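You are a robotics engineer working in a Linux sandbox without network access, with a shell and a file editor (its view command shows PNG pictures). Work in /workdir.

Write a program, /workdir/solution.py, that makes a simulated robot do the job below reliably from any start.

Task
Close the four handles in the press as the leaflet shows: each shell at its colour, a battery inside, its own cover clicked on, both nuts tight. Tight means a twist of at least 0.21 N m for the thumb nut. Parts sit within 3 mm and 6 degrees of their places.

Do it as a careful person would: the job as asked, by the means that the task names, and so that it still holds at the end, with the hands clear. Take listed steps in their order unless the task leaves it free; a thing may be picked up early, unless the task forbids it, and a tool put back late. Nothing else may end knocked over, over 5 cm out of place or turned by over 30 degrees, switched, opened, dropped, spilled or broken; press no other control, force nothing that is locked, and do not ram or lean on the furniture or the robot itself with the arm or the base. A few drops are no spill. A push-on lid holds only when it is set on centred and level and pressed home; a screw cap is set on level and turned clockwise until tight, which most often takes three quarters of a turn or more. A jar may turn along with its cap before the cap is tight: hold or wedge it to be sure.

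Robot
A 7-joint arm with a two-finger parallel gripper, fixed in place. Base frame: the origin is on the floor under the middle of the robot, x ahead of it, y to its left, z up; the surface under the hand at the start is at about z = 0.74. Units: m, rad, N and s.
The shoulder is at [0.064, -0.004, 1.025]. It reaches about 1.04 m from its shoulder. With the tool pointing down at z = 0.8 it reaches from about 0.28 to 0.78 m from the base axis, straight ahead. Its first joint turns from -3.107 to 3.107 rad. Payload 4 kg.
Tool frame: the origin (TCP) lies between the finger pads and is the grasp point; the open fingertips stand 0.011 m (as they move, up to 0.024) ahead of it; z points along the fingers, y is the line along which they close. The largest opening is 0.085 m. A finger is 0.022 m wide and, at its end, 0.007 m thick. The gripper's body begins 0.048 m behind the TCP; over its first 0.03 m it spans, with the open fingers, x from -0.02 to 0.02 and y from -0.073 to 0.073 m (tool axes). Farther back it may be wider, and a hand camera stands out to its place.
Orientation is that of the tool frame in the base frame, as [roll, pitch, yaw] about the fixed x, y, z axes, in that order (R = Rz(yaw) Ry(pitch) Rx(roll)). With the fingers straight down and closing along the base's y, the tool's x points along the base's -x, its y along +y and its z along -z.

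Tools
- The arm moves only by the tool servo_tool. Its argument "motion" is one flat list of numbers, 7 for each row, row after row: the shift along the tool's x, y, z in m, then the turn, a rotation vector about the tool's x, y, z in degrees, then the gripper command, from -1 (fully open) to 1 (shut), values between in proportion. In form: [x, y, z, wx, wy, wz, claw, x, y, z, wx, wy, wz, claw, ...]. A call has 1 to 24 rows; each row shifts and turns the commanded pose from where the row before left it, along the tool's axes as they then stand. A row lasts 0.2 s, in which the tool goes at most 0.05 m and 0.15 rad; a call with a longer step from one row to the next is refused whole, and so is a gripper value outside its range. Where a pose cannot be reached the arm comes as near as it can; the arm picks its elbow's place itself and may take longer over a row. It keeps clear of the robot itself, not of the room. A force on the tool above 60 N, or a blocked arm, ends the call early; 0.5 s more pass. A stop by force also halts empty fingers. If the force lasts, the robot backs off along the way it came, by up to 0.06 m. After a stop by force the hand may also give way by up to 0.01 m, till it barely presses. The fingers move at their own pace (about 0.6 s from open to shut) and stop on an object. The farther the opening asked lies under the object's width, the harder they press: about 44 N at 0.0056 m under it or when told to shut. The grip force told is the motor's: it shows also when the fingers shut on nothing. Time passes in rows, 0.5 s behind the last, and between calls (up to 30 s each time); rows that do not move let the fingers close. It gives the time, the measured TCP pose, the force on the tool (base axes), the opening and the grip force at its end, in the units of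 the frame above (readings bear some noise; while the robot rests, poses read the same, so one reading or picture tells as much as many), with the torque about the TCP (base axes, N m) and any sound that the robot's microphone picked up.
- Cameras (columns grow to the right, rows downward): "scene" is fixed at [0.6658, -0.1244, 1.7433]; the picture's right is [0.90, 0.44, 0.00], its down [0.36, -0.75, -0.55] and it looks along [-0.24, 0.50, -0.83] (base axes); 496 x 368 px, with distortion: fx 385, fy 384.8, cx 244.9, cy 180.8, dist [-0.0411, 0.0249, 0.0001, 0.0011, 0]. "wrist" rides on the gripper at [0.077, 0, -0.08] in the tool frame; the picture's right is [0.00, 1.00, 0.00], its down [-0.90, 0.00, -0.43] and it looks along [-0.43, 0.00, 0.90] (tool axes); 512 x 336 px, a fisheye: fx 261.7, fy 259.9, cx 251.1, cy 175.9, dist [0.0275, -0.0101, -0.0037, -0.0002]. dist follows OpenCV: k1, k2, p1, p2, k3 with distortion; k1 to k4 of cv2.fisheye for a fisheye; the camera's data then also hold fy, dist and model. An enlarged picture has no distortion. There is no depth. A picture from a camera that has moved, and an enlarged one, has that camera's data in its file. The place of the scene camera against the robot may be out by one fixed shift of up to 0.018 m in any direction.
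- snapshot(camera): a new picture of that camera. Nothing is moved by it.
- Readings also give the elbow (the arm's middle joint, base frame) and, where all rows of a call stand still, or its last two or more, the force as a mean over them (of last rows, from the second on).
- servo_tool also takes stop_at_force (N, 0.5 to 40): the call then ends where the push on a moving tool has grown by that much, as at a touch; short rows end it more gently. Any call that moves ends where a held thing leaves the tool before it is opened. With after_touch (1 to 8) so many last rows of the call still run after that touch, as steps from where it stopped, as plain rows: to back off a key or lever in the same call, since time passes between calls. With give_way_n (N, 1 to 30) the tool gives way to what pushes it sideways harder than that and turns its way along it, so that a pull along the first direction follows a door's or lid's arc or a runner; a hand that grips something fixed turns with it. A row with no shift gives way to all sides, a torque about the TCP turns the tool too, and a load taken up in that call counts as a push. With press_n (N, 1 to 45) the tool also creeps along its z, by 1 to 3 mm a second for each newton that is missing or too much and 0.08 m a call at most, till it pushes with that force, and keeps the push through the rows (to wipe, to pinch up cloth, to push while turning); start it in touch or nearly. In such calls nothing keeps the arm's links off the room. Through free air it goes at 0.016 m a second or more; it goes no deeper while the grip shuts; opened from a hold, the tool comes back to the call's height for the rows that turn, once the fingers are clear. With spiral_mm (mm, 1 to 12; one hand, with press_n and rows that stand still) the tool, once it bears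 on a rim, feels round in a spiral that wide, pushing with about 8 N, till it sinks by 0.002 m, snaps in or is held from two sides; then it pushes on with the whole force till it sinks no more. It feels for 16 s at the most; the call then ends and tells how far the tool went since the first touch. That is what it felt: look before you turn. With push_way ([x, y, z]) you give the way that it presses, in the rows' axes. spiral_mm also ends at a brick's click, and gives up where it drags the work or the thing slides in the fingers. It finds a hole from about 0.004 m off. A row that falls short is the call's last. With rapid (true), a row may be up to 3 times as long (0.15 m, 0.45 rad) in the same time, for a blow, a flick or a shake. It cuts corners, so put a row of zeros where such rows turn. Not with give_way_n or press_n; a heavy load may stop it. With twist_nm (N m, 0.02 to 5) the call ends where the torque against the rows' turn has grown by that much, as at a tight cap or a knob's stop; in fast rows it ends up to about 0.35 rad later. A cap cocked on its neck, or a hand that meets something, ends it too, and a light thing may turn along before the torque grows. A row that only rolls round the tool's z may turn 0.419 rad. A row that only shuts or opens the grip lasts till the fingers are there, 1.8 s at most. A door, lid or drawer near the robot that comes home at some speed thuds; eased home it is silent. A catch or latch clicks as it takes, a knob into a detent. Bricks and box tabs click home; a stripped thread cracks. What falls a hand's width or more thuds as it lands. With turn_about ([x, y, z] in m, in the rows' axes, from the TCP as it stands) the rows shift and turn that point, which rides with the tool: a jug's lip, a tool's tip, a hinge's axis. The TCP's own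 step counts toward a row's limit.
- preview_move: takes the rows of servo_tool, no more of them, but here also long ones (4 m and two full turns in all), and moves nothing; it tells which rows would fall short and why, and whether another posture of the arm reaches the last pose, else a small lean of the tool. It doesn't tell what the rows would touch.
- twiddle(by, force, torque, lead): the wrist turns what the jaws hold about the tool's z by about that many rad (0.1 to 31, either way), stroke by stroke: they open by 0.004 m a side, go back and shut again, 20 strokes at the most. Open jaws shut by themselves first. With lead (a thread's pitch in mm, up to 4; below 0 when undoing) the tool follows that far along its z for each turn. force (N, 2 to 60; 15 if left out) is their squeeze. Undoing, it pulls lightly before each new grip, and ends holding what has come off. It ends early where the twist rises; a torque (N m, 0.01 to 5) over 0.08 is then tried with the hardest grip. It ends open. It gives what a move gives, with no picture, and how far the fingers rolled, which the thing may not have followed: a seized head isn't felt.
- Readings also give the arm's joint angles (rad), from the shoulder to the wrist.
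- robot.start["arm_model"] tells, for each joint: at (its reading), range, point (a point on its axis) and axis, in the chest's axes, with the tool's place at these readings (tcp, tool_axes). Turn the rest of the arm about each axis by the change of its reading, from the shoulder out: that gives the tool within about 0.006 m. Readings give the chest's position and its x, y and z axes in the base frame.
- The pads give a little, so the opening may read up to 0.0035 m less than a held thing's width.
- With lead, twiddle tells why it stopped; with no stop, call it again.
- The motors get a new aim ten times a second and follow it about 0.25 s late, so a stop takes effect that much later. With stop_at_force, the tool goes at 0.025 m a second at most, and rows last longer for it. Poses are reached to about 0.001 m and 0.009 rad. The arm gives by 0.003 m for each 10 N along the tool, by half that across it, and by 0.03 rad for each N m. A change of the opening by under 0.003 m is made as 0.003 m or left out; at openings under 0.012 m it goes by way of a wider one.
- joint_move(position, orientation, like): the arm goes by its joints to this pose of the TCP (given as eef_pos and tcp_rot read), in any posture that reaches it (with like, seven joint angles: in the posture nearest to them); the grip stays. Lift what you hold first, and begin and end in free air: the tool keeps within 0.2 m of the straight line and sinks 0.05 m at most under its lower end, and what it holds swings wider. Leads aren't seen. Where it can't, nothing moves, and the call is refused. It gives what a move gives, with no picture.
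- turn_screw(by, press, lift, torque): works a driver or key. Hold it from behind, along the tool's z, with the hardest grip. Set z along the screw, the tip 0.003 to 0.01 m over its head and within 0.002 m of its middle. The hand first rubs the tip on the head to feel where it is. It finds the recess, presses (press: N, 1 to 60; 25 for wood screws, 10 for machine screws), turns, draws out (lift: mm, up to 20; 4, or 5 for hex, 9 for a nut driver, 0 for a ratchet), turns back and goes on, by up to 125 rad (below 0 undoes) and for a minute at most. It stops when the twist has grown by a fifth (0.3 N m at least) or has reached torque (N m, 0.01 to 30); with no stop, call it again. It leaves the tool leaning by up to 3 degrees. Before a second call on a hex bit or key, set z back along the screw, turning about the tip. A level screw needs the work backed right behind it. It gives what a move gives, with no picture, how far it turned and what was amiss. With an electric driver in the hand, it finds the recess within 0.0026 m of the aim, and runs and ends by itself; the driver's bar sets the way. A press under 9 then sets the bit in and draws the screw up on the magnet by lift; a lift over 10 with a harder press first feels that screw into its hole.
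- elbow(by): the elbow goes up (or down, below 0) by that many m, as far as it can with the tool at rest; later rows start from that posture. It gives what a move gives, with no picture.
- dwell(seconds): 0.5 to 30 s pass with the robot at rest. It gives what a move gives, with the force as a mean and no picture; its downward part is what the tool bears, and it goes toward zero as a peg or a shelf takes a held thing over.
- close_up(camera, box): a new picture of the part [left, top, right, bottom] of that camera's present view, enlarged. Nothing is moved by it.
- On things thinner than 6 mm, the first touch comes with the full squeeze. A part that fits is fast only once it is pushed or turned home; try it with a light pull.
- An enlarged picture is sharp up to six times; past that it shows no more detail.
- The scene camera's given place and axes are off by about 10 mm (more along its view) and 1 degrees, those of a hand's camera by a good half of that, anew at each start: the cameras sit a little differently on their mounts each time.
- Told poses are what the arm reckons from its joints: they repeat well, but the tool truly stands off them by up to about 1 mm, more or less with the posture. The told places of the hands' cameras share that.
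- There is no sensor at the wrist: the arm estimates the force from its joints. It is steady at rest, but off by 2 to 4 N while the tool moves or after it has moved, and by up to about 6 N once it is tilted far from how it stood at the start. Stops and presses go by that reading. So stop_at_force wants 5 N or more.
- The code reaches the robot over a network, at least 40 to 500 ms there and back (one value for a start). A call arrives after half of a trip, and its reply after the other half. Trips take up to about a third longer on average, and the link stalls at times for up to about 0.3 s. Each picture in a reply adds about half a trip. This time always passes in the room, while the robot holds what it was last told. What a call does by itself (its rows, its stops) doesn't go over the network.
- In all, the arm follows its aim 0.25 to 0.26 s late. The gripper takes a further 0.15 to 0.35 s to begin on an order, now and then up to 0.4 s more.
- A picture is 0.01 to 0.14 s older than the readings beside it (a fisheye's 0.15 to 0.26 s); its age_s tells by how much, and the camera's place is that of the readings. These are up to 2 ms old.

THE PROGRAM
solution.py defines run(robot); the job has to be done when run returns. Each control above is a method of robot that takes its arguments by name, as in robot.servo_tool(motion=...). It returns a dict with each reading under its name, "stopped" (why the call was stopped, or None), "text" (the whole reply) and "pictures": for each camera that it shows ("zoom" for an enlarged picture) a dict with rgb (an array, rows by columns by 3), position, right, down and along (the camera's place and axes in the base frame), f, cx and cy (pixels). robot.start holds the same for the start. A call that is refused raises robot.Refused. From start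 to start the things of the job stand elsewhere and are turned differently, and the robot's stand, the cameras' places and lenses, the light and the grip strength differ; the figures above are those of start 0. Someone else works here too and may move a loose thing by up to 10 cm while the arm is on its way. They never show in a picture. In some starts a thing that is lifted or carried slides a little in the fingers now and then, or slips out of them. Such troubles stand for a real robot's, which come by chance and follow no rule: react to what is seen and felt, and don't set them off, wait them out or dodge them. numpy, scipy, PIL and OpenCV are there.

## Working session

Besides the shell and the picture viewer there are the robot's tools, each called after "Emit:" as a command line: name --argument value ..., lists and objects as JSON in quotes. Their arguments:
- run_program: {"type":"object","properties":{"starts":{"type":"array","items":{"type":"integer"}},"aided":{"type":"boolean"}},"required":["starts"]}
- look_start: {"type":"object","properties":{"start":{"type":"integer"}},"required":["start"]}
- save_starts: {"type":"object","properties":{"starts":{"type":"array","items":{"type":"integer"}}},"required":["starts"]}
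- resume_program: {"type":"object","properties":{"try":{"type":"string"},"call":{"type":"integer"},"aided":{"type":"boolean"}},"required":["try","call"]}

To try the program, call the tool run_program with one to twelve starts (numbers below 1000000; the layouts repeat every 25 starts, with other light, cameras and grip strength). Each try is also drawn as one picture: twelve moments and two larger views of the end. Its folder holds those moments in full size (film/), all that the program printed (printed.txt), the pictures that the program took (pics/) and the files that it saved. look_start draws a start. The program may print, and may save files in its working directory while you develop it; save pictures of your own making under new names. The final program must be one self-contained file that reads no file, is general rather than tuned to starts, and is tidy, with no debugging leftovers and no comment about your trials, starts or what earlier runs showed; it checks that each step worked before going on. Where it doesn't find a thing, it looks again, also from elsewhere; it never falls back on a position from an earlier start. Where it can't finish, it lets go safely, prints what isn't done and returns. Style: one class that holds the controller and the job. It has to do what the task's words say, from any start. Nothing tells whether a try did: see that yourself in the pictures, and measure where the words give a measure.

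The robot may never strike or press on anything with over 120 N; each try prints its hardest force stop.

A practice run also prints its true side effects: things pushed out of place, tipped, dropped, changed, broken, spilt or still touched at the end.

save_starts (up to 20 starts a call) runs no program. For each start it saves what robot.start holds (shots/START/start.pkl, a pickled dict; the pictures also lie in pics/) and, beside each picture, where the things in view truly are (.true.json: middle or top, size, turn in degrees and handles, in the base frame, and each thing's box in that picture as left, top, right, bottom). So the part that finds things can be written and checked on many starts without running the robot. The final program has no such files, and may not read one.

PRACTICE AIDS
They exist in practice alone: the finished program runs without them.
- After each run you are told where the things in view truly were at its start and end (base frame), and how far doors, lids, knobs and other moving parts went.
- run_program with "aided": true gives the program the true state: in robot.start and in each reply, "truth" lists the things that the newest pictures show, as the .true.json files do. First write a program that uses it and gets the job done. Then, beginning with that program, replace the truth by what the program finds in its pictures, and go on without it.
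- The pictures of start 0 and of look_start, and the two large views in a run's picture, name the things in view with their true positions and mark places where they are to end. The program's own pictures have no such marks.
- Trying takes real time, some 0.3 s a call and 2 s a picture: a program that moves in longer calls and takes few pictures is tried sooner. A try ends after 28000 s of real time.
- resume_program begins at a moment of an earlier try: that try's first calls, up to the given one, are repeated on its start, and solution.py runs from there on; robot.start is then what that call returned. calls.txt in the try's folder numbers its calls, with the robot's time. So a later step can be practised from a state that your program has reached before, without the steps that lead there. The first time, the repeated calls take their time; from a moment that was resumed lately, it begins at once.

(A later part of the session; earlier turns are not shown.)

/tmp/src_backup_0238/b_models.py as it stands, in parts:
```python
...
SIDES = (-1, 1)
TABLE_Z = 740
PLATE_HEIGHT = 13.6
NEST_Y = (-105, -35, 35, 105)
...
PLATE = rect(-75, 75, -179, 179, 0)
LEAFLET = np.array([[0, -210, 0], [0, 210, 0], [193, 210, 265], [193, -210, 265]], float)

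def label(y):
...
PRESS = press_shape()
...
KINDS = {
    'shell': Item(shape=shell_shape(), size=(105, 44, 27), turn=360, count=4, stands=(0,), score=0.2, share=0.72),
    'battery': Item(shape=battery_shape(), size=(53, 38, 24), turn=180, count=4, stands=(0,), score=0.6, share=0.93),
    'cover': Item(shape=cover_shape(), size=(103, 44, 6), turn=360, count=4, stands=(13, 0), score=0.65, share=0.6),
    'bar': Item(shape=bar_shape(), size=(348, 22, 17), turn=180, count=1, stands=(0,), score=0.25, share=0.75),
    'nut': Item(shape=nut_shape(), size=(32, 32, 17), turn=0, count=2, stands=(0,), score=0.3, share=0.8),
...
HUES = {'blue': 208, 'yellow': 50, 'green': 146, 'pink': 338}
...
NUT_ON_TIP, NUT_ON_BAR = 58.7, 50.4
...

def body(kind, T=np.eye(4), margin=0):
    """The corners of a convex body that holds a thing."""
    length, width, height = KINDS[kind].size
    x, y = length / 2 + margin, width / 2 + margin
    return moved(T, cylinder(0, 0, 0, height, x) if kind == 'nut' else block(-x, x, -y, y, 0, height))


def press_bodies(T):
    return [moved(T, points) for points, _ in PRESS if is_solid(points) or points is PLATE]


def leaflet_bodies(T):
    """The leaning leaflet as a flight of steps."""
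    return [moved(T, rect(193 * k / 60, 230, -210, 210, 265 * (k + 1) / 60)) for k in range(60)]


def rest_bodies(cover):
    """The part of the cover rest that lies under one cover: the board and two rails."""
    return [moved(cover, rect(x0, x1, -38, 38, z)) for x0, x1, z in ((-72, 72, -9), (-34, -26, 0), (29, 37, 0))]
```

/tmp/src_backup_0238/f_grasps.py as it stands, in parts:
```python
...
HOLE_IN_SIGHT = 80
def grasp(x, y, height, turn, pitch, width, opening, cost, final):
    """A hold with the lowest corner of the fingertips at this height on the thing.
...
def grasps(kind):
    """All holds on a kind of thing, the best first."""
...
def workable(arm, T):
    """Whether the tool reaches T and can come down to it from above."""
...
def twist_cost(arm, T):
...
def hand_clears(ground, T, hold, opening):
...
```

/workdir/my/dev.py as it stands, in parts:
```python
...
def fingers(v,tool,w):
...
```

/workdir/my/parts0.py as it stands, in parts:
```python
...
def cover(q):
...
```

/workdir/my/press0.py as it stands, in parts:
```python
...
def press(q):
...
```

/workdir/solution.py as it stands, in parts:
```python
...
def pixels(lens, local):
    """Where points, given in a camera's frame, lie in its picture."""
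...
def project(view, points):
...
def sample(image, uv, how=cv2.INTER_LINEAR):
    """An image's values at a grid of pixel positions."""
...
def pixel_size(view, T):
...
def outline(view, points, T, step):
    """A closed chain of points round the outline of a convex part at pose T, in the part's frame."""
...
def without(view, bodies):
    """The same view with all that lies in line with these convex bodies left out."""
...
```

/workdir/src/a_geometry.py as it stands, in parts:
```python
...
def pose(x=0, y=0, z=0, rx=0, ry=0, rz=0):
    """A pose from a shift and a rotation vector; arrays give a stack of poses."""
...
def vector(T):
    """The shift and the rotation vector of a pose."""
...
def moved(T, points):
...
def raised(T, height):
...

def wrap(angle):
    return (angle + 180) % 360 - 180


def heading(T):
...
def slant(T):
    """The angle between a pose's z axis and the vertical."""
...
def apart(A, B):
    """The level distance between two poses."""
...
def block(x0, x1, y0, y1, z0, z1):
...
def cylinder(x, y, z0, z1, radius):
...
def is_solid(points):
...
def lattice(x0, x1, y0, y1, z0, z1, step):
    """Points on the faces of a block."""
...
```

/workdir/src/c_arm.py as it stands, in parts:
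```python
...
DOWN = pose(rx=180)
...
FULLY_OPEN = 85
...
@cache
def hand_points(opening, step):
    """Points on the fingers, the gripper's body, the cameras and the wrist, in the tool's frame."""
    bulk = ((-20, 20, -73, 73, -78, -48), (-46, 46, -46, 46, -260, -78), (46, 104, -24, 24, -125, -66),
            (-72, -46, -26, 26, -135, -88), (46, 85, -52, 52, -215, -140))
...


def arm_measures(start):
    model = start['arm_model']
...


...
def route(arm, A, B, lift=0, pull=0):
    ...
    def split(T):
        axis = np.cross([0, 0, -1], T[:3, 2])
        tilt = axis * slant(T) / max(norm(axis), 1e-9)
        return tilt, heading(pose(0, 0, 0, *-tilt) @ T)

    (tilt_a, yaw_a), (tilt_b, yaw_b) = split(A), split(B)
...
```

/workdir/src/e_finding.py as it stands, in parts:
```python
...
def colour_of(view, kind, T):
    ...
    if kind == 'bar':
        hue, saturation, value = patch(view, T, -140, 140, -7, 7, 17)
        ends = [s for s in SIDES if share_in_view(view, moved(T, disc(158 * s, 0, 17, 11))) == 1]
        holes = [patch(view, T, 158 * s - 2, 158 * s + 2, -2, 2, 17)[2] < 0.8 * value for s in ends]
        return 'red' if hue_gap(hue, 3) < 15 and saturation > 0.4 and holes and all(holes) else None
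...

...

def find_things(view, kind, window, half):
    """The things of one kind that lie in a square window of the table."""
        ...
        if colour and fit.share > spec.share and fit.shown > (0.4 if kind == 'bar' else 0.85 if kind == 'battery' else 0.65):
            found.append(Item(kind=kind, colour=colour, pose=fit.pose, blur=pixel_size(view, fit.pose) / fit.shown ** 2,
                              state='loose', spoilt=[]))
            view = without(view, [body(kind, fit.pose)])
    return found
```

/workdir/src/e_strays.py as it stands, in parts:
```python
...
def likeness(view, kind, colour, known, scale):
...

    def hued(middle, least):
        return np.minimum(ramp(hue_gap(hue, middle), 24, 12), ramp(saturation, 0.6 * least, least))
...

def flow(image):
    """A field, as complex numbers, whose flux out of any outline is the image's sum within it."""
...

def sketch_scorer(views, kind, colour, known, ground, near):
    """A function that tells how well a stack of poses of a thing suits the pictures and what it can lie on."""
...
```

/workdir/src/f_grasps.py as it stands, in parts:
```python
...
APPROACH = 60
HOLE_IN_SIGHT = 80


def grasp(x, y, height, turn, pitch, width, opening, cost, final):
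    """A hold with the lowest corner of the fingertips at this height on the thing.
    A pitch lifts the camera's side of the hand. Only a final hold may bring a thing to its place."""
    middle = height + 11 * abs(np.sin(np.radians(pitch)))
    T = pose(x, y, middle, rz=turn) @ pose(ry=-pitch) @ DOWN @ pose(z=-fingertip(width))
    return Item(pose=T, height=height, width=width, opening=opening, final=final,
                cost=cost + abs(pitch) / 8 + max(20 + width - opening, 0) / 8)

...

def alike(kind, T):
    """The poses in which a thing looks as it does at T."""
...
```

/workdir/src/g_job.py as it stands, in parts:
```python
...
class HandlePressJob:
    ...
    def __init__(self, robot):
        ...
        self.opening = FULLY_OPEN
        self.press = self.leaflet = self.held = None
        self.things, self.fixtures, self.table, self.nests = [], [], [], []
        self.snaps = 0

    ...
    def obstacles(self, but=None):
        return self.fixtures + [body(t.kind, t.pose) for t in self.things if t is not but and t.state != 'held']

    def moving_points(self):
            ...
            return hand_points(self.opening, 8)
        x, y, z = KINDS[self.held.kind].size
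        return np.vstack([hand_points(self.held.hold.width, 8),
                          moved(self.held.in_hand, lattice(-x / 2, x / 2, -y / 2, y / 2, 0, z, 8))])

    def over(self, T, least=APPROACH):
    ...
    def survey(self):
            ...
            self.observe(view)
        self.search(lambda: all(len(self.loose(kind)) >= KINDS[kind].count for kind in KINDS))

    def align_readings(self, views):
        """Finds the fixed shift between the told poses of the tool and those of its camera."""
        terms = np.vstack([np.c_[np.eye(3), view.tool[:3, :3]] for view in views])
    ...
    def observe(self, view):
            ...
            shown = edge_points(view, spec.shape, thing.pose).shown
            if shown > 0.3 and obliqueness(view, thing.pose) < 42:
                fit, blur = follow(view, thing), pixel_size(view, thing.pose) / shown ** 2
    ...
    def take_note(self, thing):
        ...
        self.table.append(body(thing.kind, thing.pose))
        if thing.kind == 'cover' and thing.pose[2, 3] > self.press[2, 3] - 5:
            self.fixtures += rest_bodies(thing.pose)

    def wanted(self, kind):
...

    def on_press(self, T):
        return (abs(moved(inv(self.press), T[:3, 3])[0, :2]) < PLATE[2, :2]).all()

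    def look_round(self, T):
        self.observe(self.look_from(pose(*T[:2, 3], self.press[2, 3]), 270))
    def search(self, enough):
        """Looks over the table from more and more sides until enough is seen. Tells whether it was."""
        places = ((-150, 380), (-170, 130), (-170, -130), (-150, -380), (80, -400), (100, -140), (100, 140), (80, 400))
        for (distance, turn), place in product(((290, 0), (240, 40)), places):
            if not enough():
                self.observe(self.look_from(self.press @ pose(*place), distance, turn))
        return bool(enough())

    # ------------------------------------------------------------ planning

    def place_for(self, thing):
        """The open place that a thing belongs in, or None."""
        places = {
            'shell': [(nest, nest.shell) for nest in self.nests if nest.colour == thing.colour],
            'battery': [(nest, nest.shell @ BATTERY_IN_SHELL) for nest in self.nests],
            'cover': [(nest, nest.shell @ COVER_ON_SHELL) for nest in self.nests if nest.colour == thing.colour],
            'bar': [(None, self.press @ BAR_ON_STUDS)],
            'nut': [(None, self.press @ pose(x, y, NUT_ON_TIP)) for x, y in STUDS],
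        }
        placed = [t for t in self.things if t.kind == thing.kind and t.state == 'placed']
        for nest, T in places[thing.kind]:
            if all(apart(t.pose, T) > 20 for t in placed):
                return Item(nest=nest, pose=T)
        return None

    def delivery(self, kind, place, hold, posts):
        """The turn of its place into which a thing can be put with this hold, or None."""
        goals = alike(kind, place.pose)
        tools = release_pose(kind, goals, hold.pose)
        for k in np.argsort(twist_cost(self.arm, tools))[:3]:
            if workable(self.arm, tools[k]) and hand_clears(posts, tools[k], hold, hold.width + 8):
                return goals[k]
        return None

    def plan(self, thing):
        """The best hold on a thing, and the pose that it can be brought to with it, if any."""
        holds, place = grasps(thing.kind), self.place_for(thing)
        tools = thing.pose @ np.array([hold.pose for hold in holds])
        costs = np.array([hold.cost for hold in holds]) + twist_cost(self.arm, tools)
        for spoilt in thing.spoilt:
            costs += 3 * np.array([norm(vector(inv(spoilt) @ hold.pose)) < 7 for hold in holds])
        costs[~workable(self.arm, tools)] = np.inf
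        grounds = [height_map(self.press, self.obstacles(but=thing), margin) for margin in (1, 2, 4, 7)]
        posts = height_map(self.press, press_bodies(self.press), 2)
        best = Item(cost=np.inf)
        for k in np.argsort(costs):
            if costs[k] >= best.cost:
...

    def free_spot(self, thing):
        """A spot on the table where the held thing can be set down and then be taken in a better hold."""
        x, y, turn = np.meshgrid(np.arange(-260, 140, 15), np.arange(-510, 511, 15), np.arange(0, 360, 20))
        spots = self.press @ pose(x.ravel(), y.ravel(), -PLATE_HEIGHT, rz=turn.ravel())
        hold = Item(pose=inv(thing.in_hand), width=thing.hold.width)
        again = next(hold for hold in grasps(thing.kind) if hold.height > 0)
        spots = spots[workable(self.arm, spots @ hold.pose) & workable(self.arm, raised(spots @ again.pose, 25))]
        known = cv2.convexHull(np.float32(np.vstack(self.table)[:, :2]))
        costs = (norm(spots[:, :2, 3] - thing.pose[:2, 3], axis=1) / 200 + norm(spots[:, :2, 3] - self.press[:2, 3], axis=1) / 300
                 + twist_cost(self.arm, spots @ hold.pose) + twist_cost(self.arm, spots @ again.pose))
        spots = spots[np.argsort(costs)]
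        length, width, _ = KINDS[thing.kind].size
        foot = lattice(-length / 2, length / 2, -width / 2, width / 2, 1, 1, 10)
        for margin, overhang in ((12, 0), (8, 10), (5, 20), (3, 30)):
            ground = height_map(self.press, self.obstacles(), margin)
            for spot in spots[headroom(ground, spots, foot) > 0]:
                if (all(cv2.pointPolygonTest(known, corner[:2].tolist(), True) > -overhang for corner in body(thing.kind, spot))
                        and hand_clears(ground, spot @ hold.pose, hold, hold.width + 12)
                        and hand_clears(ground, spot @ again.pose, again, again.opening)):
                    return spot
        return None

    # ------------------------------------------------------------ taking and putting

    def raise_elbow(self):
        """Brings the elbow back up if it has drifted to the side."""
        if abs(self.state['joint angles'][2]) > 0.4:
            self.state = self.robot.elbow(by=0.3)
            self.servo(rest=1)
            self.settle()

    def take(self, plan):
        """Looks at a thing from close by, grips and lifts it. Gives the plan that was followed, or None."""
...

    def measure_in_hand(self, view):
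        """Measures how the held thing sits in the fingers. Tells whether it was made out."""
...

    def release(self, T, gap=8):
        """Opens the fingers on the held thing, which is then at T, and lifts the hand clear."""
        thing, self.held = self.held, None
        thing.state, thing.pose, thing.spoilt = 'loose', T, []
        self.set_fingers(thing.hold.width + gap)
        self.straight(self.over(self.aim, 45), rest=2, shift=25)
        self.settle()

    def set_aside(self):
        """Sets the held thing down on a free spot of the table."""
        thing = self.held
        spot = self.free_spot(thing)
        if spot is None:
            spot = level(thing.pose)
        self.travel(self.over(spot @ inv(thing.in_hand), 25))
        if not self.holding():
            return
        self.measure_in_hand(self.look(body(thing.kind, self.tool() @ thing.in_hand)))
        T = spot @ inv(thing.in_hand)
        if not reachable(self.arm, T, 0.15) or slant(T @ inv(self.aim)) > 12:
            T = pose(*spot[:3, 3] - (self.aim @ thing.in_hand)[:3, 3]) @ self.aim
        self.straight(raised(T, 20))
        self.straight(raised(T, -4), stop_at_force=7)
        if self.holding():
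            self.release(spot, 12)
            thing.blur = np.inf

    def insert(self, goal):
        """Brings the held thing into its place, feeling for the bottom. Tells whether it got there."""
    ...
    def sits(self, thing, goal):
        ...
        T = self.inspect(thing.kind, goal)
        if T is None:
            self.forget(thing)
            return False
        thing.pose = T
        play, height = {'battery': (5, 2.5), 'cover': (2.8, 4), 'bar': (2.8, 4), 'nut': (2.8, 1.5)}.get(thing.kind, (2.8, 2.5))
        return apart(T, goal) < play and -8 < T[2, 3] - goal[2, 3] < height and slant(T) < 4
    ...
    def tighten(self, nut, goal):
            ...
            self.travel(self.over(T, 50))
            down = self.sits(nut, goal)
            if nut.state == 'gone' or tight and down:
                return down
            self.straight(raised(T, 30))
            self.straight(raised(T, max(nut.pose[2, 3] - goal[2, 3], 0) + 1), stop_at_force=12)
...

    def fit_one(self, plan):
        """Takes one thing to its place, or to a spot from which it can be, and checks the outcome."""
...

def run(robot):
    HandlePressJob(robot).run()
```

View /tmp/m.png

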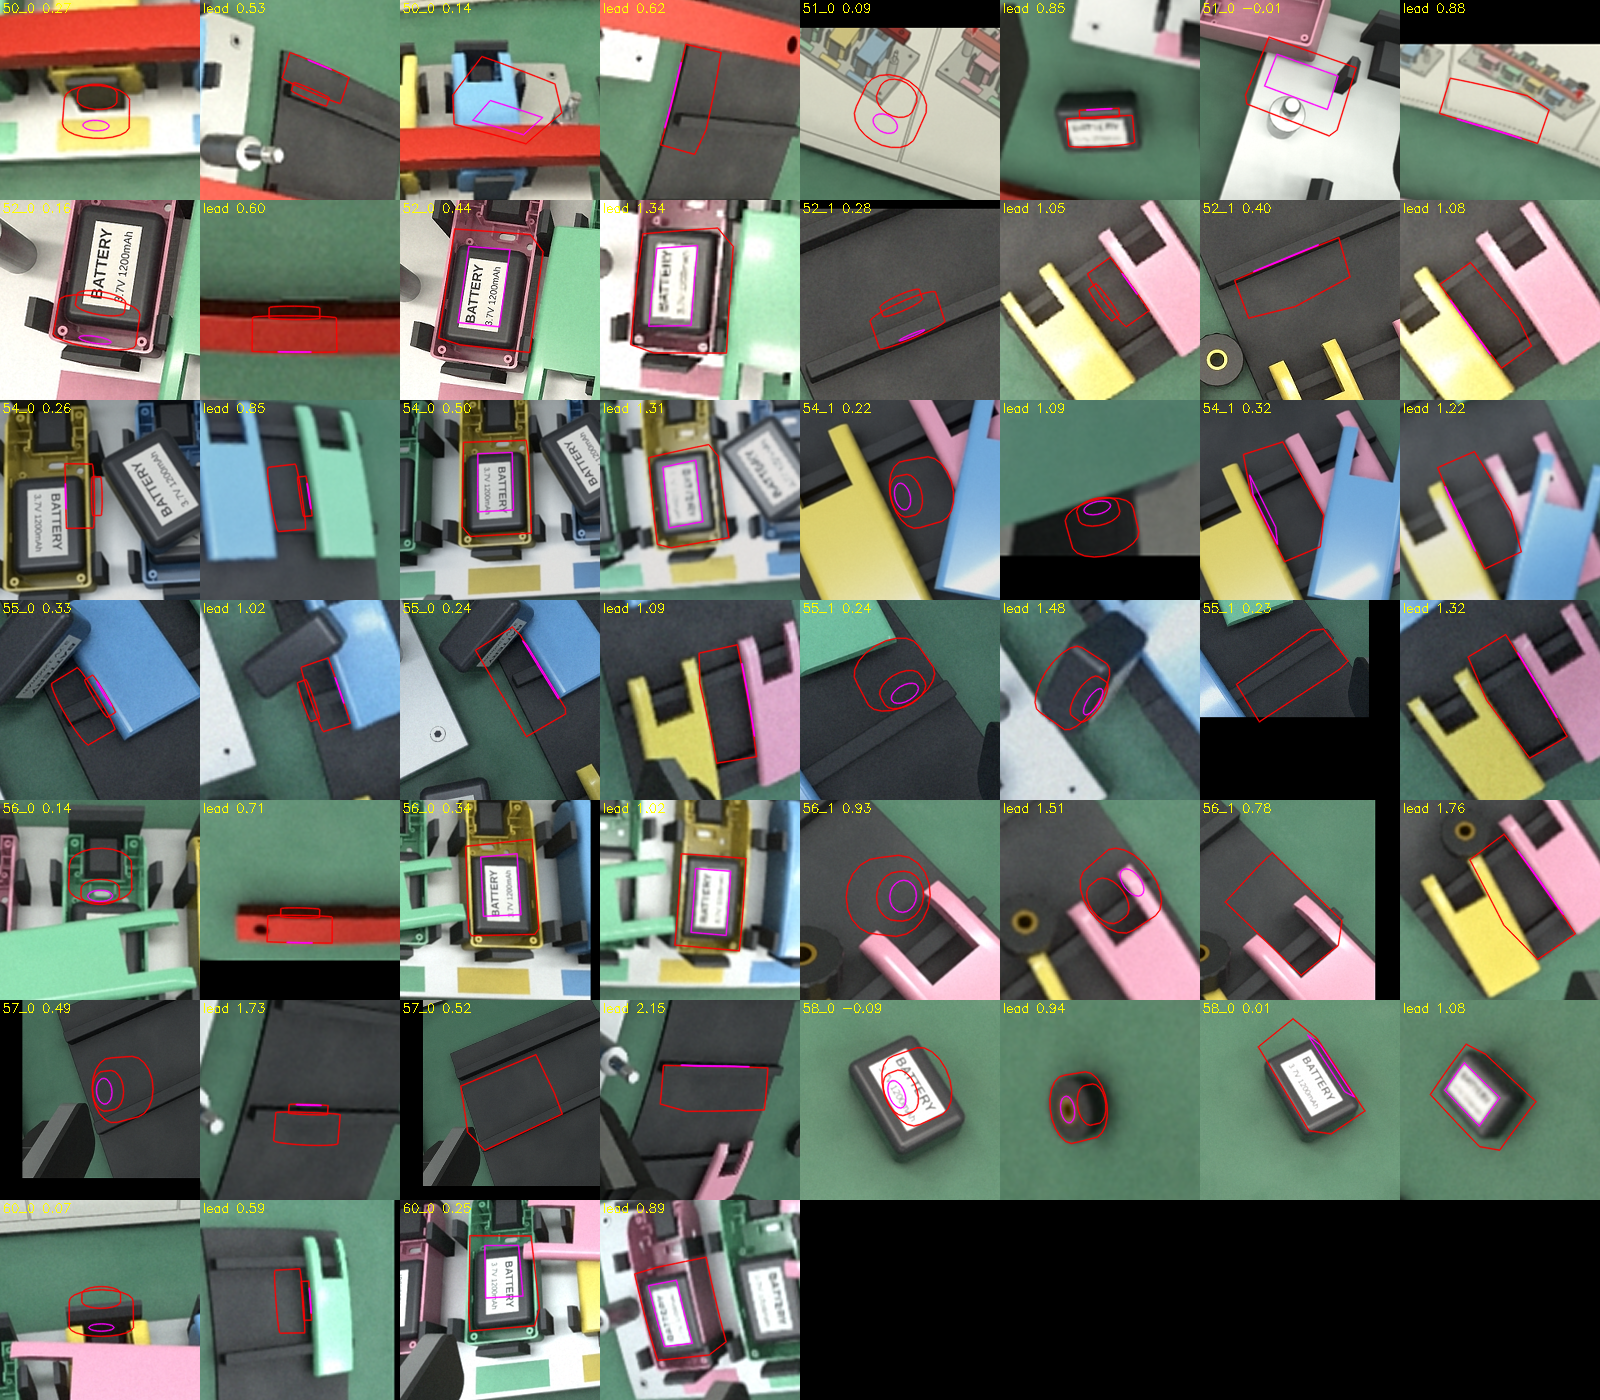

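```bash
cd /workdir && python3 - <<'E'
def edit(f,*pairs):
    s=open('src/'+f).read()
    for a,b in pairs:
        assert s.count(a)==1,(f,a,s.count(a))
        s=s.replace(a,b)
    open('src/'+f,'w').write(s)
def between(f,a,b,new):
    s=open('src/'+f).read();i=s.index(a);j=s.index(b,i) if b else len(s)
    open('src/'+f,'w').write(s[:i]+new+s[j:])

edit('a_geometry.py',('''def wrap(angle):''','''def backed(T, distance):
    """A tool pose drawn back as nearly upward as can be without moving along the line in which the fingers close."""
    up = [0, 0, 1] - T[2, 1] * T[:3, 1]
    return pose(*distance * up / norm(up)) @ T


def turning(a, b):
    """The least turn that takes one direction to another."""
    axis = np.cross(a, b)
    return pose(0, 0, 0, *axis * np.degrees(np.arctan2(norm(axis), np.dot(a, b))) / max(norm(axis), 1e-9))


def wrap(angle):'''))

between('b_models.py','def body(','def press_bodies','''def body(kind, T=np.eye(4), margin=0):
    """The corners of a convex body that holds a thing."""
    length, width, height = KINDS[kind].size
    x, y = length / 2 + margin, width / 2 + margin
    return moved(T, cylinder(0, 0, 0, height, x) if kind == 'nut' else block(-x, x, -y, y, 0, height))


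@cache
def skin(kind):
    """Points all over that body."""
    length, width, height = KINDS[kind].size
    if kind == 'nut':
        return np.vstack([body(kind), cylinder(0, 0, 0, height, 8)])
    return lattice(-length / 2, length / 2, -width / 2, width / 2, 0, height, 8)


def middle(kind):
    return pose(z=KINDS[kind].size[2] / 2)


''')
between('b_models.py','def rest_bodies',None,'''def rest_bodies(covers):
    """The board and the rails of the cover rest, where most of the covers' poses agree that it stands."""
    votes = np.array([T @ pose(x, y, -13) for T, x, y in product(covers, (-71, 74), (-38, 38))])
    agree = norm(votes[:, None, :2, 3] - votes[:, :2, 3], axis=2) < 8
    votes = votes[agree[agree.sum(1).argmax()]]
    T = pose(*votes[:, :3, 3].mean(0), rz=heading(votes[0]))
    return [moved(T, block(-131, 131, -71, 71, 0, 4))] + [moved(T, block(x - 4, x + 4, -70, 70, 4, 13)) for x in (-104, -41, 41, 104)]


''')
edit('c_arm.py',("(-46, 46, -46, 46, -260, -78)","(-46, 46, -46, 46, -360, -78)"),
 ('''        axis = np.cross([0, 0, -1], T[:3, 2])
        tilt = axis * slant(T) / max(norm(axis), 1e-9)
        return tilt, heading(pose(0, 0, 0, *-tilt) @ T)
''','''        tilt = turning([0, 0, -1], T[:3, 2])
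        return vector(tilt)[3:], heading(inv(tilt) @ T)
'''))
edit('e_finding.py',('''            found.append(Item(kind=kind, colour=colour, pose=fit.pose, blur=pixel_size(view, fit.pose) / fit.shown ** 2,
                              state='loose', spoilt=[]))
''','''            found.append(loose_thing(kind, colour, fit.pose, pixel_size(view, fit.pose) / fit.shown ** 2))
'''),('''def find_things(''','''def loose_thing(kind, colour, T, blur=np.inf, tumbled=False):
    """What is known of a thing. One that has tumbled doesn't lie level on the table."""
    return Item(kind=kind, colour=colour, pose=T, blur=blur, tumbled=tumbled, state='loose')


def find_things('''),
('''        hue, saturation, value = patch(view, T, -140, 140, -7, 7, 17)
''','''        hue, saturation, value = patch(view, T, -140, 140, -7, 7, 17)
        saturation = min(saturation, max(patch(view, T, y - 8, y + 8, -4, 4, 17)[1] for y in NEST_Y[1:3]))
'''))

between('e_strays.py','    def hued(middle','def flow','''    names, index = [None] + [name for _, name in known], np.zeros(hue.shape, np.int32)
    for k, (points, _) in enumerate(known):
        cv2.fillPoly(index, [np.int32(16 * project(view, outline(view, points, np.eye(4), 8)))], k + 1, shift=4)
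    same, yellow, steel = (np.equal(names, name)[index] for name in (colour, 'yellow', 'steel'))

    def hued(wanted, least):
        return np.minimum(ramp(hue_gap(hue, wanted), 24, 12), ramp(saturation, 0.6 * least, least))

    dark = np.minimum(ramp(saturation * value, 0.085, 0.045), ramp(value + 0.18 * steel, 0.7, 0.54))
    if colour == 'black':
        own = dark
    elif colour == 'red':
        own = hued(4, 0.6)
    elif kind == 'cover':
        own = np.minimum(hued(HUES[colour], 0.18), ramp(value, 0.52, 0.68))
    else:
        own = hued(HUES[colour], 0.25)
        if colour == 'green':
            own = np.minimum(own, np.maximum(ramp(saturation, 0.34, 0.42), busy))
    too_large = cv2.morphologyEx(np.uint8(own > 0), cv2.MORPH_OPEN, np.ones((int(1.7 * KINDS[kind].size[1] / scale),) * 2))
    own = np.clip(own, np.where(index > 0, -0.6, -1), np.where(same | too_large, 0, 1))
    looks = {'own': own, 'busy': busy / 3, 'plain': -busy / 3, 'dark': dark - own,
             'white': np.minimum(ramp(saturation, 0.2, 0.1), ramp(value, 0.4, 0.6)) - own,
             'brass': 4 * (np.minimum(hued(43, 0.5), 1 - yellow) + 0.4)}
    return {look: image * (view.hidden == 0) for look, image in looks.items()}, edges * (view.hidden == 0)


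''')
between('e_strays.py','def sketch_scorer',None,'''def sketch_scorer(views, kind, colour, known, near):
    """A function that tells how well a stack of poses of a thing suits the pictures' colours and edges."""
    length, width, _ = KINDS[kind].size
    parts, layers = [(creases(points, length / 40 + 5), look) for points, look in SKETCHES[kind]], []
    for view in views:
        scale = pixel_size(view, near)
        looks, edges = likeness(view, kind, colour, known, scale)
        edges = cv2.GaussianBlur(np.dstack([edges.real, edges.imag]), (0, 0), 0.6 / scale)
        for look in dict.fromkeys(look for _, look in parts):
            field = scale * flow(looks[look])
            layers.append((view, scale, np.vstack([pieces for pieces, its in parts if its == look]),
                           np.float32(np.dstack([field.real, field.imag, edges * (look not in ('busy', 'plain'))]))))

    def score(T):
        total = 0
        for view, scale, pieces, field in layers:
            local = inv(view.pose) @ T
            eye = inv(local)[:, :3, 3]
            left, right = (eye @ pieces[:, k].T > np.sum(pieces[:, 0] * pieces[:, k], 1) + 1e-6 for k in (2, 3))
            start, end = (pixels(view.lens, moved(local, pieces[:, k])) for k in (0, 1))
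            normal = (end - start) @ [1j * scale, -scale] * (1.0 * left - right)
            flux, doubled = np.moveaxis(sample(field, (start + end) / 2).view(np.complex64), -1, 0)
            total += np.real(flux.conj() * normal).sum(1) / (length * width)
            total += np.real(doubled.conj() * normal ** 2 / (abs(normal) + 1e-9)).sum(1) * 0.75 / (length + width)
        return total / len(views)
    return score


def scattered(kind, ground, near, spread, count):
    """Poses in which a thing might have come to lie round a point."""
    random = np.random.default_rng(0)
    roll, pitch = random.normal(size=(2, count)) * random.choice((4, 25, 100), count)
    T = (pose(*near[:2, 3:] + random.uniform(-spread, spread, (2, count)), rz=random.uniform(0, 360, count))
         @ pose(rx=roll, ry=pitch * min(50 / KINDS[kind].size[0], 1)))
    return raised(T, random.exponential(5, count) - 3 - headroom(ground, T, skin(kind)[::3]))


def find_stray(views, kind, colour, known, ground, T):
    """The pose of a thing that lies anyhow, bred from a stack of guesses, and how well it suits the pictures."""
    length, centre, random = KINDS[kind].size[0], middle(kind), np.random.default_rng(0)
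    suits = sketch_scorer(views, kind, colour, known, T.mean(0))
    inside = moved(centre @ np.diag([0.7, 0.7, 0.7, 1]) @ inv(centre), skin(kind)[::3])

    def score(T):
        return suits(T) + np.clip(clearances(ground, T, inside), -8, 0).mean(1) / 4

    flips = centre @ np.array([pose(rx=a) @ pose(rz=b) for a in (0, 90, 180, 270) for b in (0, 180)]) @ inv(centre)
    for count, step, flip in ((90, 7, False), (40, 4, False), (6, 3, True), (12, 2, False), (2, 1.2, True),
                              (6, 1, False), (4, 0.6, False), (3, 0.3, False)):
        T = T[np.argsort(-np.concatenate([score(some) for some in np.array_split(T, len(T) // 2000 + 1)]))[:count]]
        if flip:
            T = (T[:, None] @ flips).reshape(-1, 4, 4)
        spreads, brood = step * np.array([length / 100 + 0.5, 1, 1, 3, 140 / length, 140 / length]), max(300 // len(T), 16)
        for _ in range(4):
            steps = random.normal(size=(len(T) * brood, 6)) * spreads * (random.random((len(T) * brood, 6)) < 0.5)
            steps[::brood] = 0
            trials = np.repeat(T, brood, 0) @ centre @ pose(*steps.T) @ inv(centre)
            T = trials[np.arange(len(T)) * brood + score(trials).reshape(-1, brood).argmax(1)]
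    return Item(pose=T[score(T).argmax()], score=score(T).max())


''')

edit('f_grasps.py',('''    middle = height + 11 * abs(np.sin(np.radians(pitch)))
    T = pose(x, y, middle, rz=turn) @ pose(ry=-pitch) @ DOWN @ pose(z=-fingertip(width))
    return Item(pose=T, height=height, width=width, opening=opening, final=final,
''','''    T = pose(x, y, height + 11 * abs(np.sin(np.radians(pitch))), rz=turn) @ pose(ry=-pitch) @ DOWN @ pose(z=-fingertip(width))
    return Item(pose=T, height=height, width=width, opening=opening, final=final, hinge=None,
'''),('''def alike(kind, T):''','''def landings(kind, hold):
    """The ways to let a held thing go just over the table, the tool tilted in many ways, and what each costs.

    The thing comes to lie on the face that is under its middle. The right way up is best."""
    tools = np.concatenate([TILTS, hold.pose[None]])
    lying = tools @ inv(hold.pose)
    up, half = lying[:, 2, :3], np.array(KINDS[kind].size) / 2
    axes = np.tile(np.eye(3), (len(up), 1, 1))
    if kind == 'nut':
        axes = np.swapaxes(pose(rz=np.degrees(np.arctan2(up[:, 1], up[:, 0])))[:, :3, :3], 1, 2)
    lean = np.sum(axes * up[:, None], 2) / half
    each, (second, first) = np.arange(len(up)), np.argsort(abs(lean))[:, 1:].T
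    face = axes[each, first] * np.sign(lean[each, first])[:, None]
    topple = np.degrees(np.arccos(np.clip(np.sum(face * up, 1), -1, 1)))
    foot = moved(lying, body(kind))[..., 2].min(1)
    drop = np.maximum(foot - moved(tools, hand_outline(round(hold.width) + LET_GO))[..., 2].min(1) - 2, 0)
    tilt = np.degrees(np.arccos(-tools[:, 2, 2].clip(-1, 1)))
    costs = (np.where(first < 2, 14, np.where(face[:, 2] > 0, 0, 32)) + 9 * (lean[each, second] / lean[each, first]) ** 2
             + topple / 10 + drop / 2.5 + tilt / 30 + 99 * (tilt > 72))
    return Item(tools=raised(tools, drop - foot), faces=face, topples=topple, drops=drop, costs=costs)


def rough_holds(thing):
    """Holds across a thing that lies anyhow. Where the fingers close askew on it, it turns about a hinge."""
    kind, holds = thing.kind, []
    size, centre = np.array(KINDS[kind].size), thing.pose @ middle(kind)
    chord = np.min(size / 2 / (abs(centre[2, :3]) + 1e-6))
    axes = [(sign * centre[:3, k], size[k]) for k, sign in product(range(3), SIDES) if size[k] < 60]
    if kind == 'nut':
        axes = axes[4:] + [(T[:3, 1], size[1]) for T in alike(kind, centre)]
    alongs = {'shell': (-8, -26, 12), 'cover': (-8, -26, 8, 26), 'battery': (0, -12, 12), 'bar': (0, -20, 20), 'nut': (0,)}[kind]
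    for (axis, width), along, pitch in product(axes, alongs, (0, -15, 15, -30, 30, -45, 45)):
        slope = np.degrees(np.arcsin(axis[2].clip(-1, 1)))
        if abs(slope) > (12 if width == 32 else 52) or along and width == size[0]:
            continue
        hinge = inv(thing.pose) @ pose(*(centre @ pose(along))[:3, 3], rz=np.degrees(np.arctan2(-axis[0], axis[1])))
        after = None
        for bite in [bite for bite in (22, 16, 11, 7.5, 5.3) if bite < 2 * chord + 3]:
            hold = grasp(11 * np.cos(np.radians(pitch)) * np.sign(pitch) * (bite < 11), 0, chord - bite, 0, pitch, width, width, 0, False)
            if after is None:
                after = landings(kind, Item(pose=hinge @ pose(rx=slope) @ hold.pose, width=width)).costs.min()
            for roll, gap in product({np.clip(slope, -25, 25), np.clip(slope, -8, 8)}, (26, 16, 9)):
                span = np.ptp(body(kind) @ (hinge @ pose(rx=roll))[:3, 1])
                cost = (4 + after + abs(pitch) / 15 + abs(along) / 15 + abs(slope - roll) / 8 + (26 - gap) / 6
                        + max(chord + 4 - bite, 0) / (1 if width == 32 else 3))
                holds.append(Item(pose=hinge @ pose(rx=roll) @ hold.pose, width=width, opening=min(round(span) + gap, FULLY_OPEN),
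                                  final=False, hinge=hinge, askew=slope - roll, cost=cost))
    return holds


def as_gripped(kind, hold, width):
    """The hold that the fingers have got, going by their opening, or None."""
    if hold.hinge is None:
        return hold if abs(width - hold.width) < 3.5 else None
    turns = np.array([hold.askew, 0, hold.askew - 90 * np.sign(hold.askew)])
    tools = hold.hinge @ pose(rx=turns) @ inv(hold.hinge) @ hold.pose
    gaps = abs(np.ptp(moved(inv(tools), body(kind))[..., 1], axis=1) - width - 1)
    best = np.argmin(gaps + [0, 1, 2])
    return Item(**{**vars(hold), 'pose': tools[best], 'width': round(width)}) if gaps[best] < 6 else None


def alike(kind, T):'''),('''HOLE_IN_SIGHT = 80
''','''HOLE_IN_SIGHT = 80
LET_GO = 14
TILTS = np.array([pose(rx=roll) @ pose(ry=-pitch) @ DOWN for roll in (0, -20, 20, -35, 35, -48, 48, -62, 62) for pitch in range(-50, 71, 10)])
'''))
between('c_arm.py','@cache\ndef hand_points','def arm_measures','''def hand_blocks(opening):
    """The fingers, the gripper's body, the cameras and the wrist, in the tool's frame."""
    return finger_blocks(opening) + [(-20, 20, -73, 73, -78, -48), (-46, 46, -46, 46, -360, -78), (46, 104, -24, 24, -125, -66),
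                                     (-72, -46, -26, 26, -135, -88), (46, 85, -52, 52, -215, -140)]


@cache
def hand_points(opening, step):
    """Points all over the hand, a step apart on the fingers."""
    return np.vstack([lattice(*b, step if b[5] > -30 and b[4] > -60 else 16) for b in hand_blocks(opening)])


@cache
def hand_outline(opening):
    corners = np.vstack([block(*b) for b in hand_blocks(opening)])
    return corners[ConvexHull(corners).vertices]


''')

# ---- job
edit('g_job.py',
('''        self.press = self.leaflet = self.held = None
        self.things, self.fixtures, self.table, self.nests = [], [], [], []
''','''        self.press = self.leaflet = self.held = self.lost = None
        self.things, self.fixtures, self.rest, self.table, self.nests, self.tried = [], [], [], [], [], []
'''),
("return self.fixtures + [body(","return self.fixtures + self.rest + [body("),
('''        x, y, z = KINDS[self.held.kind].size
        return np.vstack([hand_points(self.held.hold.width, 8),
                          moved(self.held.in_hand, lattice(-x / 2, x / 2, -y / 2, y / 2, 0, z, 8))])
''','''        return np.vstack([hand_points(self.held.hold.width, 8), moved(self.held.in_hand, skin(self.held.kind))])
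'''),
('''        self.search(lambda: all(len(self.loose(kind)) >= KINDS[kind].count for kind in KINDS))
''','''        self.search(lambda: all(len(self.loose(kind)) >= KINDS[kind].count for kind in KINDS))
        covers = [cover.pose for cover in sorted(self.loose('cover'), key=lambda cover: cover.blur) if cover.pose[2, 3] > TABLE_Z + 6]
        self.rest = rest_bodies(covers) if covers else []
'''),
("            if shown > 0.3 and obliqueness(view, thing.pose) < 42:","            if shown > 0.3 and obliqueness(view, thing.pose) < 42 and not thing.tumbled:"),
('''        if thing.kind == 'cover' and thing.pose[2, 3] > self.press[2, 3] - 5:
            self.fixtures += rest_bodies(thing.pose)
''',''),
('''    def on_press(self, T):
        return (abs(moved(inv(self.press), T[:3, 3])[0, :2]) < PLATE[2, :2]).all()

''',''),
('''        places = ((-150, 380), (-170, 130), (-170, -130), (-150, -380), (80, -400), (100, -140), (100, 140), (80, 400))
        for (distance, turn), place in product(((290, 0), (240, 40)), places):
''','''        for (distance, turn), place in product(((290, 0), (240, 40)), SEARCH_PLACES):
'''),
('''        return bool(enough())
''','''        return bool(enough())

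    def examine(self, lost, near, close):
        """The best fit of a thing that may lie anyhow round a point, from three sides, wide or close."""
        kind, views = lost.kind, []
        reach = KINDS[kind].size[0] / 2 + 25
        for turn, pitch in ((-70, -8), (0, 45), (70, -8)):
            self.opening = FULLY_OPEN
            self.travel(self.viewpoint(near, 230 if close else 270, turn, pitch))
            view = self.look(moved(level(near), block(-reach, reach, -reach, reach, -20, 20)) if close and kind != 'bar' else None)
            views.append(view if self.leaflet is None else without(view, [moved(self.leaflet, LEAFLET)]))
        known = [(moved(self.press, PLATE), 'steel')] + [(moved(self.press, label(nest.y)), nest.colour) for nest in self.nests]
        known += [(points, 'black') for points in self.rest]
        known += [(moved(t.pose, points), t.colour) for t in sorted(self.things, key=lambda t: t.pose[2, 3])
                  for points, look in SKETCHES[t.kind] if look == 'own']
        known += [(moved(self.press, points), 'black' if contrast else 'steel') for points, contrast in PRESS if is_solid(points)]
        ground = height_map(self.press, press_bodies(self.press) + self.rest
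                            + [body(t.kind, t.pose) for t in self.things if (t.kind, t.state) != ('shell', 'placed')], 0)
        guesses = scattered(kind, ground, near, 15, 3000) if close else scattered(kind, ground, near, 135, 24000)
        fit = find_stray(views, kind, lost.colour, known, ground, np.concatenate([guesses, [near @ inv(middle(kind))]]))
        fit.views = views
        return fit

    def hunt(self, lost):
        """Looks for a thing that may have fallen: where it was lost, then farther and farther off."""
        places = sorted((self.press @ pose(*place) for place in SEARCH_PLACES), key=lambda place: apart(place, lost.pose))
        best = Item(score=0.45, pose=None)
        for place in [pose(*lost.pose[:2, 3], self.press[2, 3])] + places:
            lead = self.examine(lost, place, close=False)
            if lead.score > 0.35:
                fit = self.examine(lost, lead.pose @ middle(lost.kind), close=True)
                if fit.score > best.score:
                    best, best.views = fit, lead.views
            if best.score > 0.72:
                break
        if best.pose is None:
            raise RuntimeError(f'a {lost.kind} was not found')
        T, table_z = best.pose, self.press[2, 3] - PLATE_HEIGHT
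        upright = T[2, 2] > 0.99 and T[2, 3] < table_z + 2.5
        thing = loose_thing(lost.kind, lost.colour, raised(level(T), table_z - T[2, 3]) if upright else T, 0, not upright)
        self.take_note(thing)
        self.observe(best.views[1])
        return thing
'''),
('''        """The open place that a thing belongs in, or None."""''','''        """The nearest open place that a thing belongs in, or None."""'''),
('''        for nest, T in places[thing.kind]:
''','''        for nest, T in sorted(places[thing.kind], key=lambda place: apart(place[1], thing.pose)):
'''),
('''        holds, place = grasps(thing.kind), self.place_for(thing)
''','''        place = self.place_for(thing)
        holds = (grasps(thing.kind) if thing.pose[2, 2] > 0.85 else []) + (rough_holds(thing) if thing.tumbled else [])
'''),
('''        for spoilt in thing.spoilt:
            costs += 3 * np.array([norm(vector(inv(spoilt) @ hold.pose)) < 7 for hold in holds])
''','''        for T in self.tried:
            costs += 3 * (norm((tools - T)[:, :3] * [40, 40, 40, 1], axis=(1, 2)) < 9)
'''))
edit('b_models.py',("LEAFLET = np","SEARCH_PLACES = ((-150, 380), (-170, 130), (-170, -130), (-150, -380), (80, -400), (70, -140), (70, 140), (80, 400))\nLEAFLET = np"))
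between('g_job.py','    def free_spot','    # ------------------------------------------------------------ taking','''    def free_spot(self, thing):
        """Where and how to let the held thing go on the table, so that it can then be taken in a better hold."""
        kind, hold = thing.kind, Item(pose=inv(thing.in_hand), width=thing.hold.width)
        again = next(hold for hold in grasps(kind) if hold.height > 0)
        x, y, turn = np.meshgrid(np.arange(-260, 140, 20), np.arange(-500, 501, 20), np.arange(0, 360, 15))
        grid = self.press @ pose(x.ravel(), y.ravel(), -PLATE_HEIGHT, rz=turn.ravel())
        known = cv2.convexHull(np.float32(np.vstack(self.table)[:, :2]))
        ways = landings(kind, hold)
        for k in np.argsort(ways.costs)[:12]:
            held = ways.tools[k] @ thing.in_hand
            corners = body(kind, held)
            edge = pose(*corners[corners[:, 2] < corners[:, 2].min() + 1].mean(0))
            lying = raised(edge @ turning(held[:3, :3] @ ways.faces[k], [0, 0, 1]) @ inv(edge) @ held, -ways.drops[k])
            spots = grid @ pose(*-(lying @ middle(kind))[:2, 3])
            foot = np.vstack([moved(T, skin(kind)) for T in (held, lying)]) * [1, 1, 0] + [0, 0, 1]
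            tools, later = spots @ ways.tools[k], spots @ pose(*lying[:2, 3], rz=heading(lying)) @ again.pose
            costs = (norm(spots[:, :2, 3] - thing.pose[:2, 3], axis=1) / 200 + norm(spots[:, :2, 3] - self.press[:2, 3], axis=1) / 300
                     + twist_cost(self.arm, tools) + twist_cost(self.arm, later))
            order = np.argsort(costs)
            order = order[(workable(self.arm, tools) & workable(self.arm, raised(later, 25)))[order]]
            for margin, overhang in ((30, -25), (20, 0), (12, 0), (8, 10), (5, 20), (3, 30))[2 * (ways.topples[k] < 5):]:
                ground = height_map(self.press, self.obstacles(), margin)
                hand = height_map(self.press, self.obstacles(), min(margin, 12))
                for n in order[headroom(ground, spots[order], foot[::2]) > 0]:
                    if (all(cv2.pointPolygonTest(known, corner[:2].tolist(), True) > -overhang for corner in body(kind, spots[n] @ lying))
                            and hand_clears(hand, raised(tools[n], 3), hold, hold.width + LET_GO)
                            and hand_clears(hand, later[n], again, again.opening)):
                        return Item(tool=tools[n], lying=spots[n] @ lying, drop=ways.drops[k], gentle=ways.costs[k] < 3.5)
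        return None

''')
between('g_job.py','    def take(self','    def measure_in_hand','''    def look_closely(self, plan):
        """Looks at a thing from over its hold. Tells whether it still lies there."""
        thing = plan.thing
        self.opening = max(plan.hold.opening, 56)
        toward_hole = pose(HOLE_IN_SIGHT if thing.kind == 'bar' else 0)
        if self.travel(self.over(thing.pose @ plan.hold.pose @ toward_hole)):
            return False
        self.raise_elbow()
        view = self.look()
        self.observe(view)
        fit = follow(view, thing)
        if (thing.state != 'loose' or fit.share < 0.8 * KINDS[thing.kind].share
                or thing.kind == 'bar' and not colour_of(view, 'bar', fit.pose)):
            self.forget(thing)
            self.look_round(thing.pose)
            return False
        thing.pose = raised(fit.pose, max(self.press[2, 3] - PLATE_HEIGHT - fit.pose[2, 3], 0))
        return True

    def take(self, plan):
        """Grips and lifts a thing. Tells whether it is held."""
        thing, hold = plan.thing, plan.hold
        T = thing.pose @ hold.pose
        start = self.over(T)
        if norm(vector(inv(self.aim) @ start)) > 12:
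            self.travel(start)
        if abs(self.opening - hold.opening) > 8:
            self.set_fingers(hold.opening)
        self.opening = hold.opening
        self.tried.append(T)
        bite = body(thing.kind, thing.pose)[:, 2].max() - moved(T, hand_outline(hold.width))[:, 2].min()
        self.straight(backed(T, min(bite + 8, 45)), rest=1)
        self.straight(T, stop_at_force=12)
        if self.tool()[2, 3] < T[2, 3] + (5 if thing.tumbled else 3):
            self.set_fingers(0)
            got = as_gripped(thing.kind, hold, self.width())
            if got:
                x, _, z = (inv(T) @ self.tool())[:3, 3]
                thing.state, thing.hold, thing.in_hand, self.held = 'held', got, pose(-x, 0, -z) @ inv(got.pose), thing
                if not (thing.tumbled and self.straight(raised(T, 15), stop_at_force=20)):
                    self.straight(self.over(T, 35), shift=20)
                    return self.holding()
                self.held = None
            self.set_fingers(hold.opening)
        self.straight(backed(self.aim, 15))
        self.straight(start, rest=1)
        self.settle()
        if thing.tumbled or norm(vector(inv(T) @ self.tried[-2 % len(self.tried)])[:3]) < 20:
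            self.lose_sight(thing, thing.pose)
        else:
            self.look_round(thing.pose)
        return False

    def lose_sight(self, thing, near, misfit=False):
        """Notes that a thing has to be looked for. A misfit was found not to sit in its place."""
        self.forget(thing)
        self.lost = Item(kind=thing.kind, colour=thing.colour, pose=near, misfit=misfit)

    def holding(self):
        """Whether the thing is still in the fingers. If not, the hand gets clear."""
        if self.held and (abs(self.width() - self.held.hold.width) > 4 or 'left' in (self.state['stopped'] or '')):
            self.lose_sight(self.held, self.aim)
            self.held = None
            self.set_fingers(min(round(self.width()) + 10, FULLY_OPEN))
            self.straight(self.over(self.aim, 20))
        return self.held is not None

''')
between('g_job.py','    def release(self','    def insert(','''    def release(self, T, gap=8):
        """Opens the fingers on the held thing, which is then at T, and lifts the hand clear."""
        thing, self.held = self.held, None
        thing.state, thing.pose, thing.tumbled, thing.blur = 'loose', T, False, np.inf
        self.set_fingers(thing.hold.width + gap)
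        if abs(self.aim[2, 1]) > 0.2:
            self.straight(backed(self.aim, 45), shift=10)
        self.straight(self.over(self.aim, 45), rest=2, shift=25)
        self.settle()

    def set_aside(self, doubtful):
        """Sets the held thing down on the table, the right way up if that can be."""
        thing = self.held
        if thing.hold.hinge is None:
            self.measure_in_hand(self.look(body(thing.kind, self.tool() @ thing.in_hand)))
        spot = self.free_spot(thing) or Item(tool=thing.pose @ inv(thing.in_hand), lying=thing.pose, drop=0, gentle=False)
        self.travel(self.over(spot.tool, 30))
        if self.holding():
            self.straight(raised(spot.tool, 20), shift=CARRY_SHIFT)
            self.straight(raised(spot.tool, max(-4, -spot.drop - 2.5)), stop_at_force=7)
        if self.holding():
            self.release(spot.lying, LET_GO)
            if doubtful or not spot.gentle or thing.hold.hinge is not None:
                self.lose_sight(thing, spot.lying)

''')
edit('g_job.py',('''        if T is None:
            self.forget(thing)
            return False
        thing.pose = T
''','''        if T is None:
            return False
        thing.pose = T
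'''),
('''            down = self.sits(nut, goal)
            if nut.state == 'gone' or tight and down:
                return down
''','''            seen = self.inspect('nut', goal)
            if seen is None or apart(seen, goal) > 3:
                return False
            nut.pose = seen
            if tight and seen[2, 3] < goal[2, 3] + 1.5:
                return True
'''),
(", 'nut': (2.8, 1.5)}.get(thing.kind, (2.8, 2.5))","}.get(thing.kind, (2.8, 2.5))"))
between('g_job.py','    def fit_one','\n\ndef run(robot)','''    def finish(self, thing, place, goal):
        """Checks a thing that has been put in its place and makes it fast there."""
        if thing.kind == 'nut':
            done = self.tighten(thing, raised(goal, NUT_ON_BAR - NUT_ON_TIP))
        else:
            done = self.sits(thing, goal)
        if done and thing.kind == 'battery':
            done = self.centre(thing, goal)
        if done and thing.kind == 'cover':
            done = self.click(goal)
        if done and thing.kind == 'shell':
            place.nest.shell = goal @ pose(*np.clip((inv(goal) @ thing.pose)[:2, 3], -0.7, 0.7))
        if done:
            thing.state = 'placed'
        else:
            self.lose_sight(thing, goal, misfit=True)

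    def fit_one(self, plan):
        """Takes one thing to its place, or to a spot from which it can be."""
        thing = plan.thing
        if not thing.tumbled:
            if not self.look_closely(plan):
                return
            plan = self.plan(thing)
        if plan.cost == np.inf or not self.take(plan):
            return
        self.snaps = 0
        if plan.goal is not None and self.insert(plan.goal):
            if thing.kind == 'nut':
                thing.state, thing.pose, self.held = 'loose', plan.goal, None
                self.turn_nut()
            else:
                self.release(plan.goal)
            self.finish(thing, plan.place, plan.goal)
        elif self.held:
            self.set_aside(doubtful=plan.goal is not None)

    def recover(self):
        """Finds the thing that was lost. If it has fallen into its place, it stays there."""
        lost, self.lost = self.lost, None
        thing = self.hunt(lost)
        place = self.place_for(thing)
        if place and not lost.misfit:
            for goal in alike(thing.kind, place.pose):
                off = vector(inv(goal) @ thing.pose)
                if self.lost is None and thing.state == 'loose' and norm(off[:2]) < 5 and -12 < off[2] < 5 and norm(off[3:]) < 11:
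                    self.snaps = 0
                    self.set_fingers(56)
                    self.travel(self.over(min(alike(thing.kind, goal) @ grasps(thing.kind)[0].pose, key=lambda T: twist_cost(self.arm, T))))
                    self.finish(thing, place, goal)

    def missing(self, kind):
        return KINDS[kind].count - sum(thing.kind == kind and thing.state == 'placed' for thing in self.things)

    def fit_all(self, kind):
        for _ in range(6 * KINDS[kind].count + 14):
            if self.lost:
                self.recover()
            elif not self.missing(kind):
                return
            elif self.search(lambda: self.wanted(kind)):
                tumbled = [thing for thing in self.wanted(kind) if thing.tumbled]
                plan = min(map(self.plan, tumbled or self.wanted(kind)), key=lambda plan: plan.cost)
                if plan.cost == np.inf:
                    raise RuntimeError(f'no hold was found on a {kind}')
                self.fit_one(plan)
            else:
                done = [thing.colour for thing in self.things if thing.kind == kind]
                colour = {'battery': 'black', 'bar': 'red', 'nut': 'black'}.get(kind) or min(HUES, key=done.count)
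                self.lost = Item(kind=kind, colour=colour, pose=self.press, misfit=False)
        if self.missing(kind):
            raise RuntimeError(f'a {kind} could not be put in its place')

    def run(self):
        try:
            self.survey()
            for kind in KINDS:
                self.fit_all(kind)
            for nut in [thing for thing in self.things if thing.kind == 'nut' and thing.state == 'placed']:
                if not self.tighten(nut, level(nut.pose)):
                    nut.state = 'loose'
                    raise RuntimeError('a nut was not seen to bear on the bar')
            print('Done: four handles are closed and clamped, and both nuts are tight.')
        except (RuntimeError, self.robot.Refused) as trouble:
            print(f'Stopped, as {trouble}. Not done:', ', '.join(f'{self.missing(kind)} x {kind}' for kind in KINDS if self.missing(kind)))
            if self.held:
                self.set_aside(doubtful=False)
        if self.press is not None:
            self.opening = FULLY_OPEN
            self.travel(self.viewpoint(self.press @ pose(-120), 300))
''')
E
my/build.sh; python3 -m pyflakes solution.py 2>&1 | head
```

```text
1823 solution.py
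python3.13: No module named pyflakes
```

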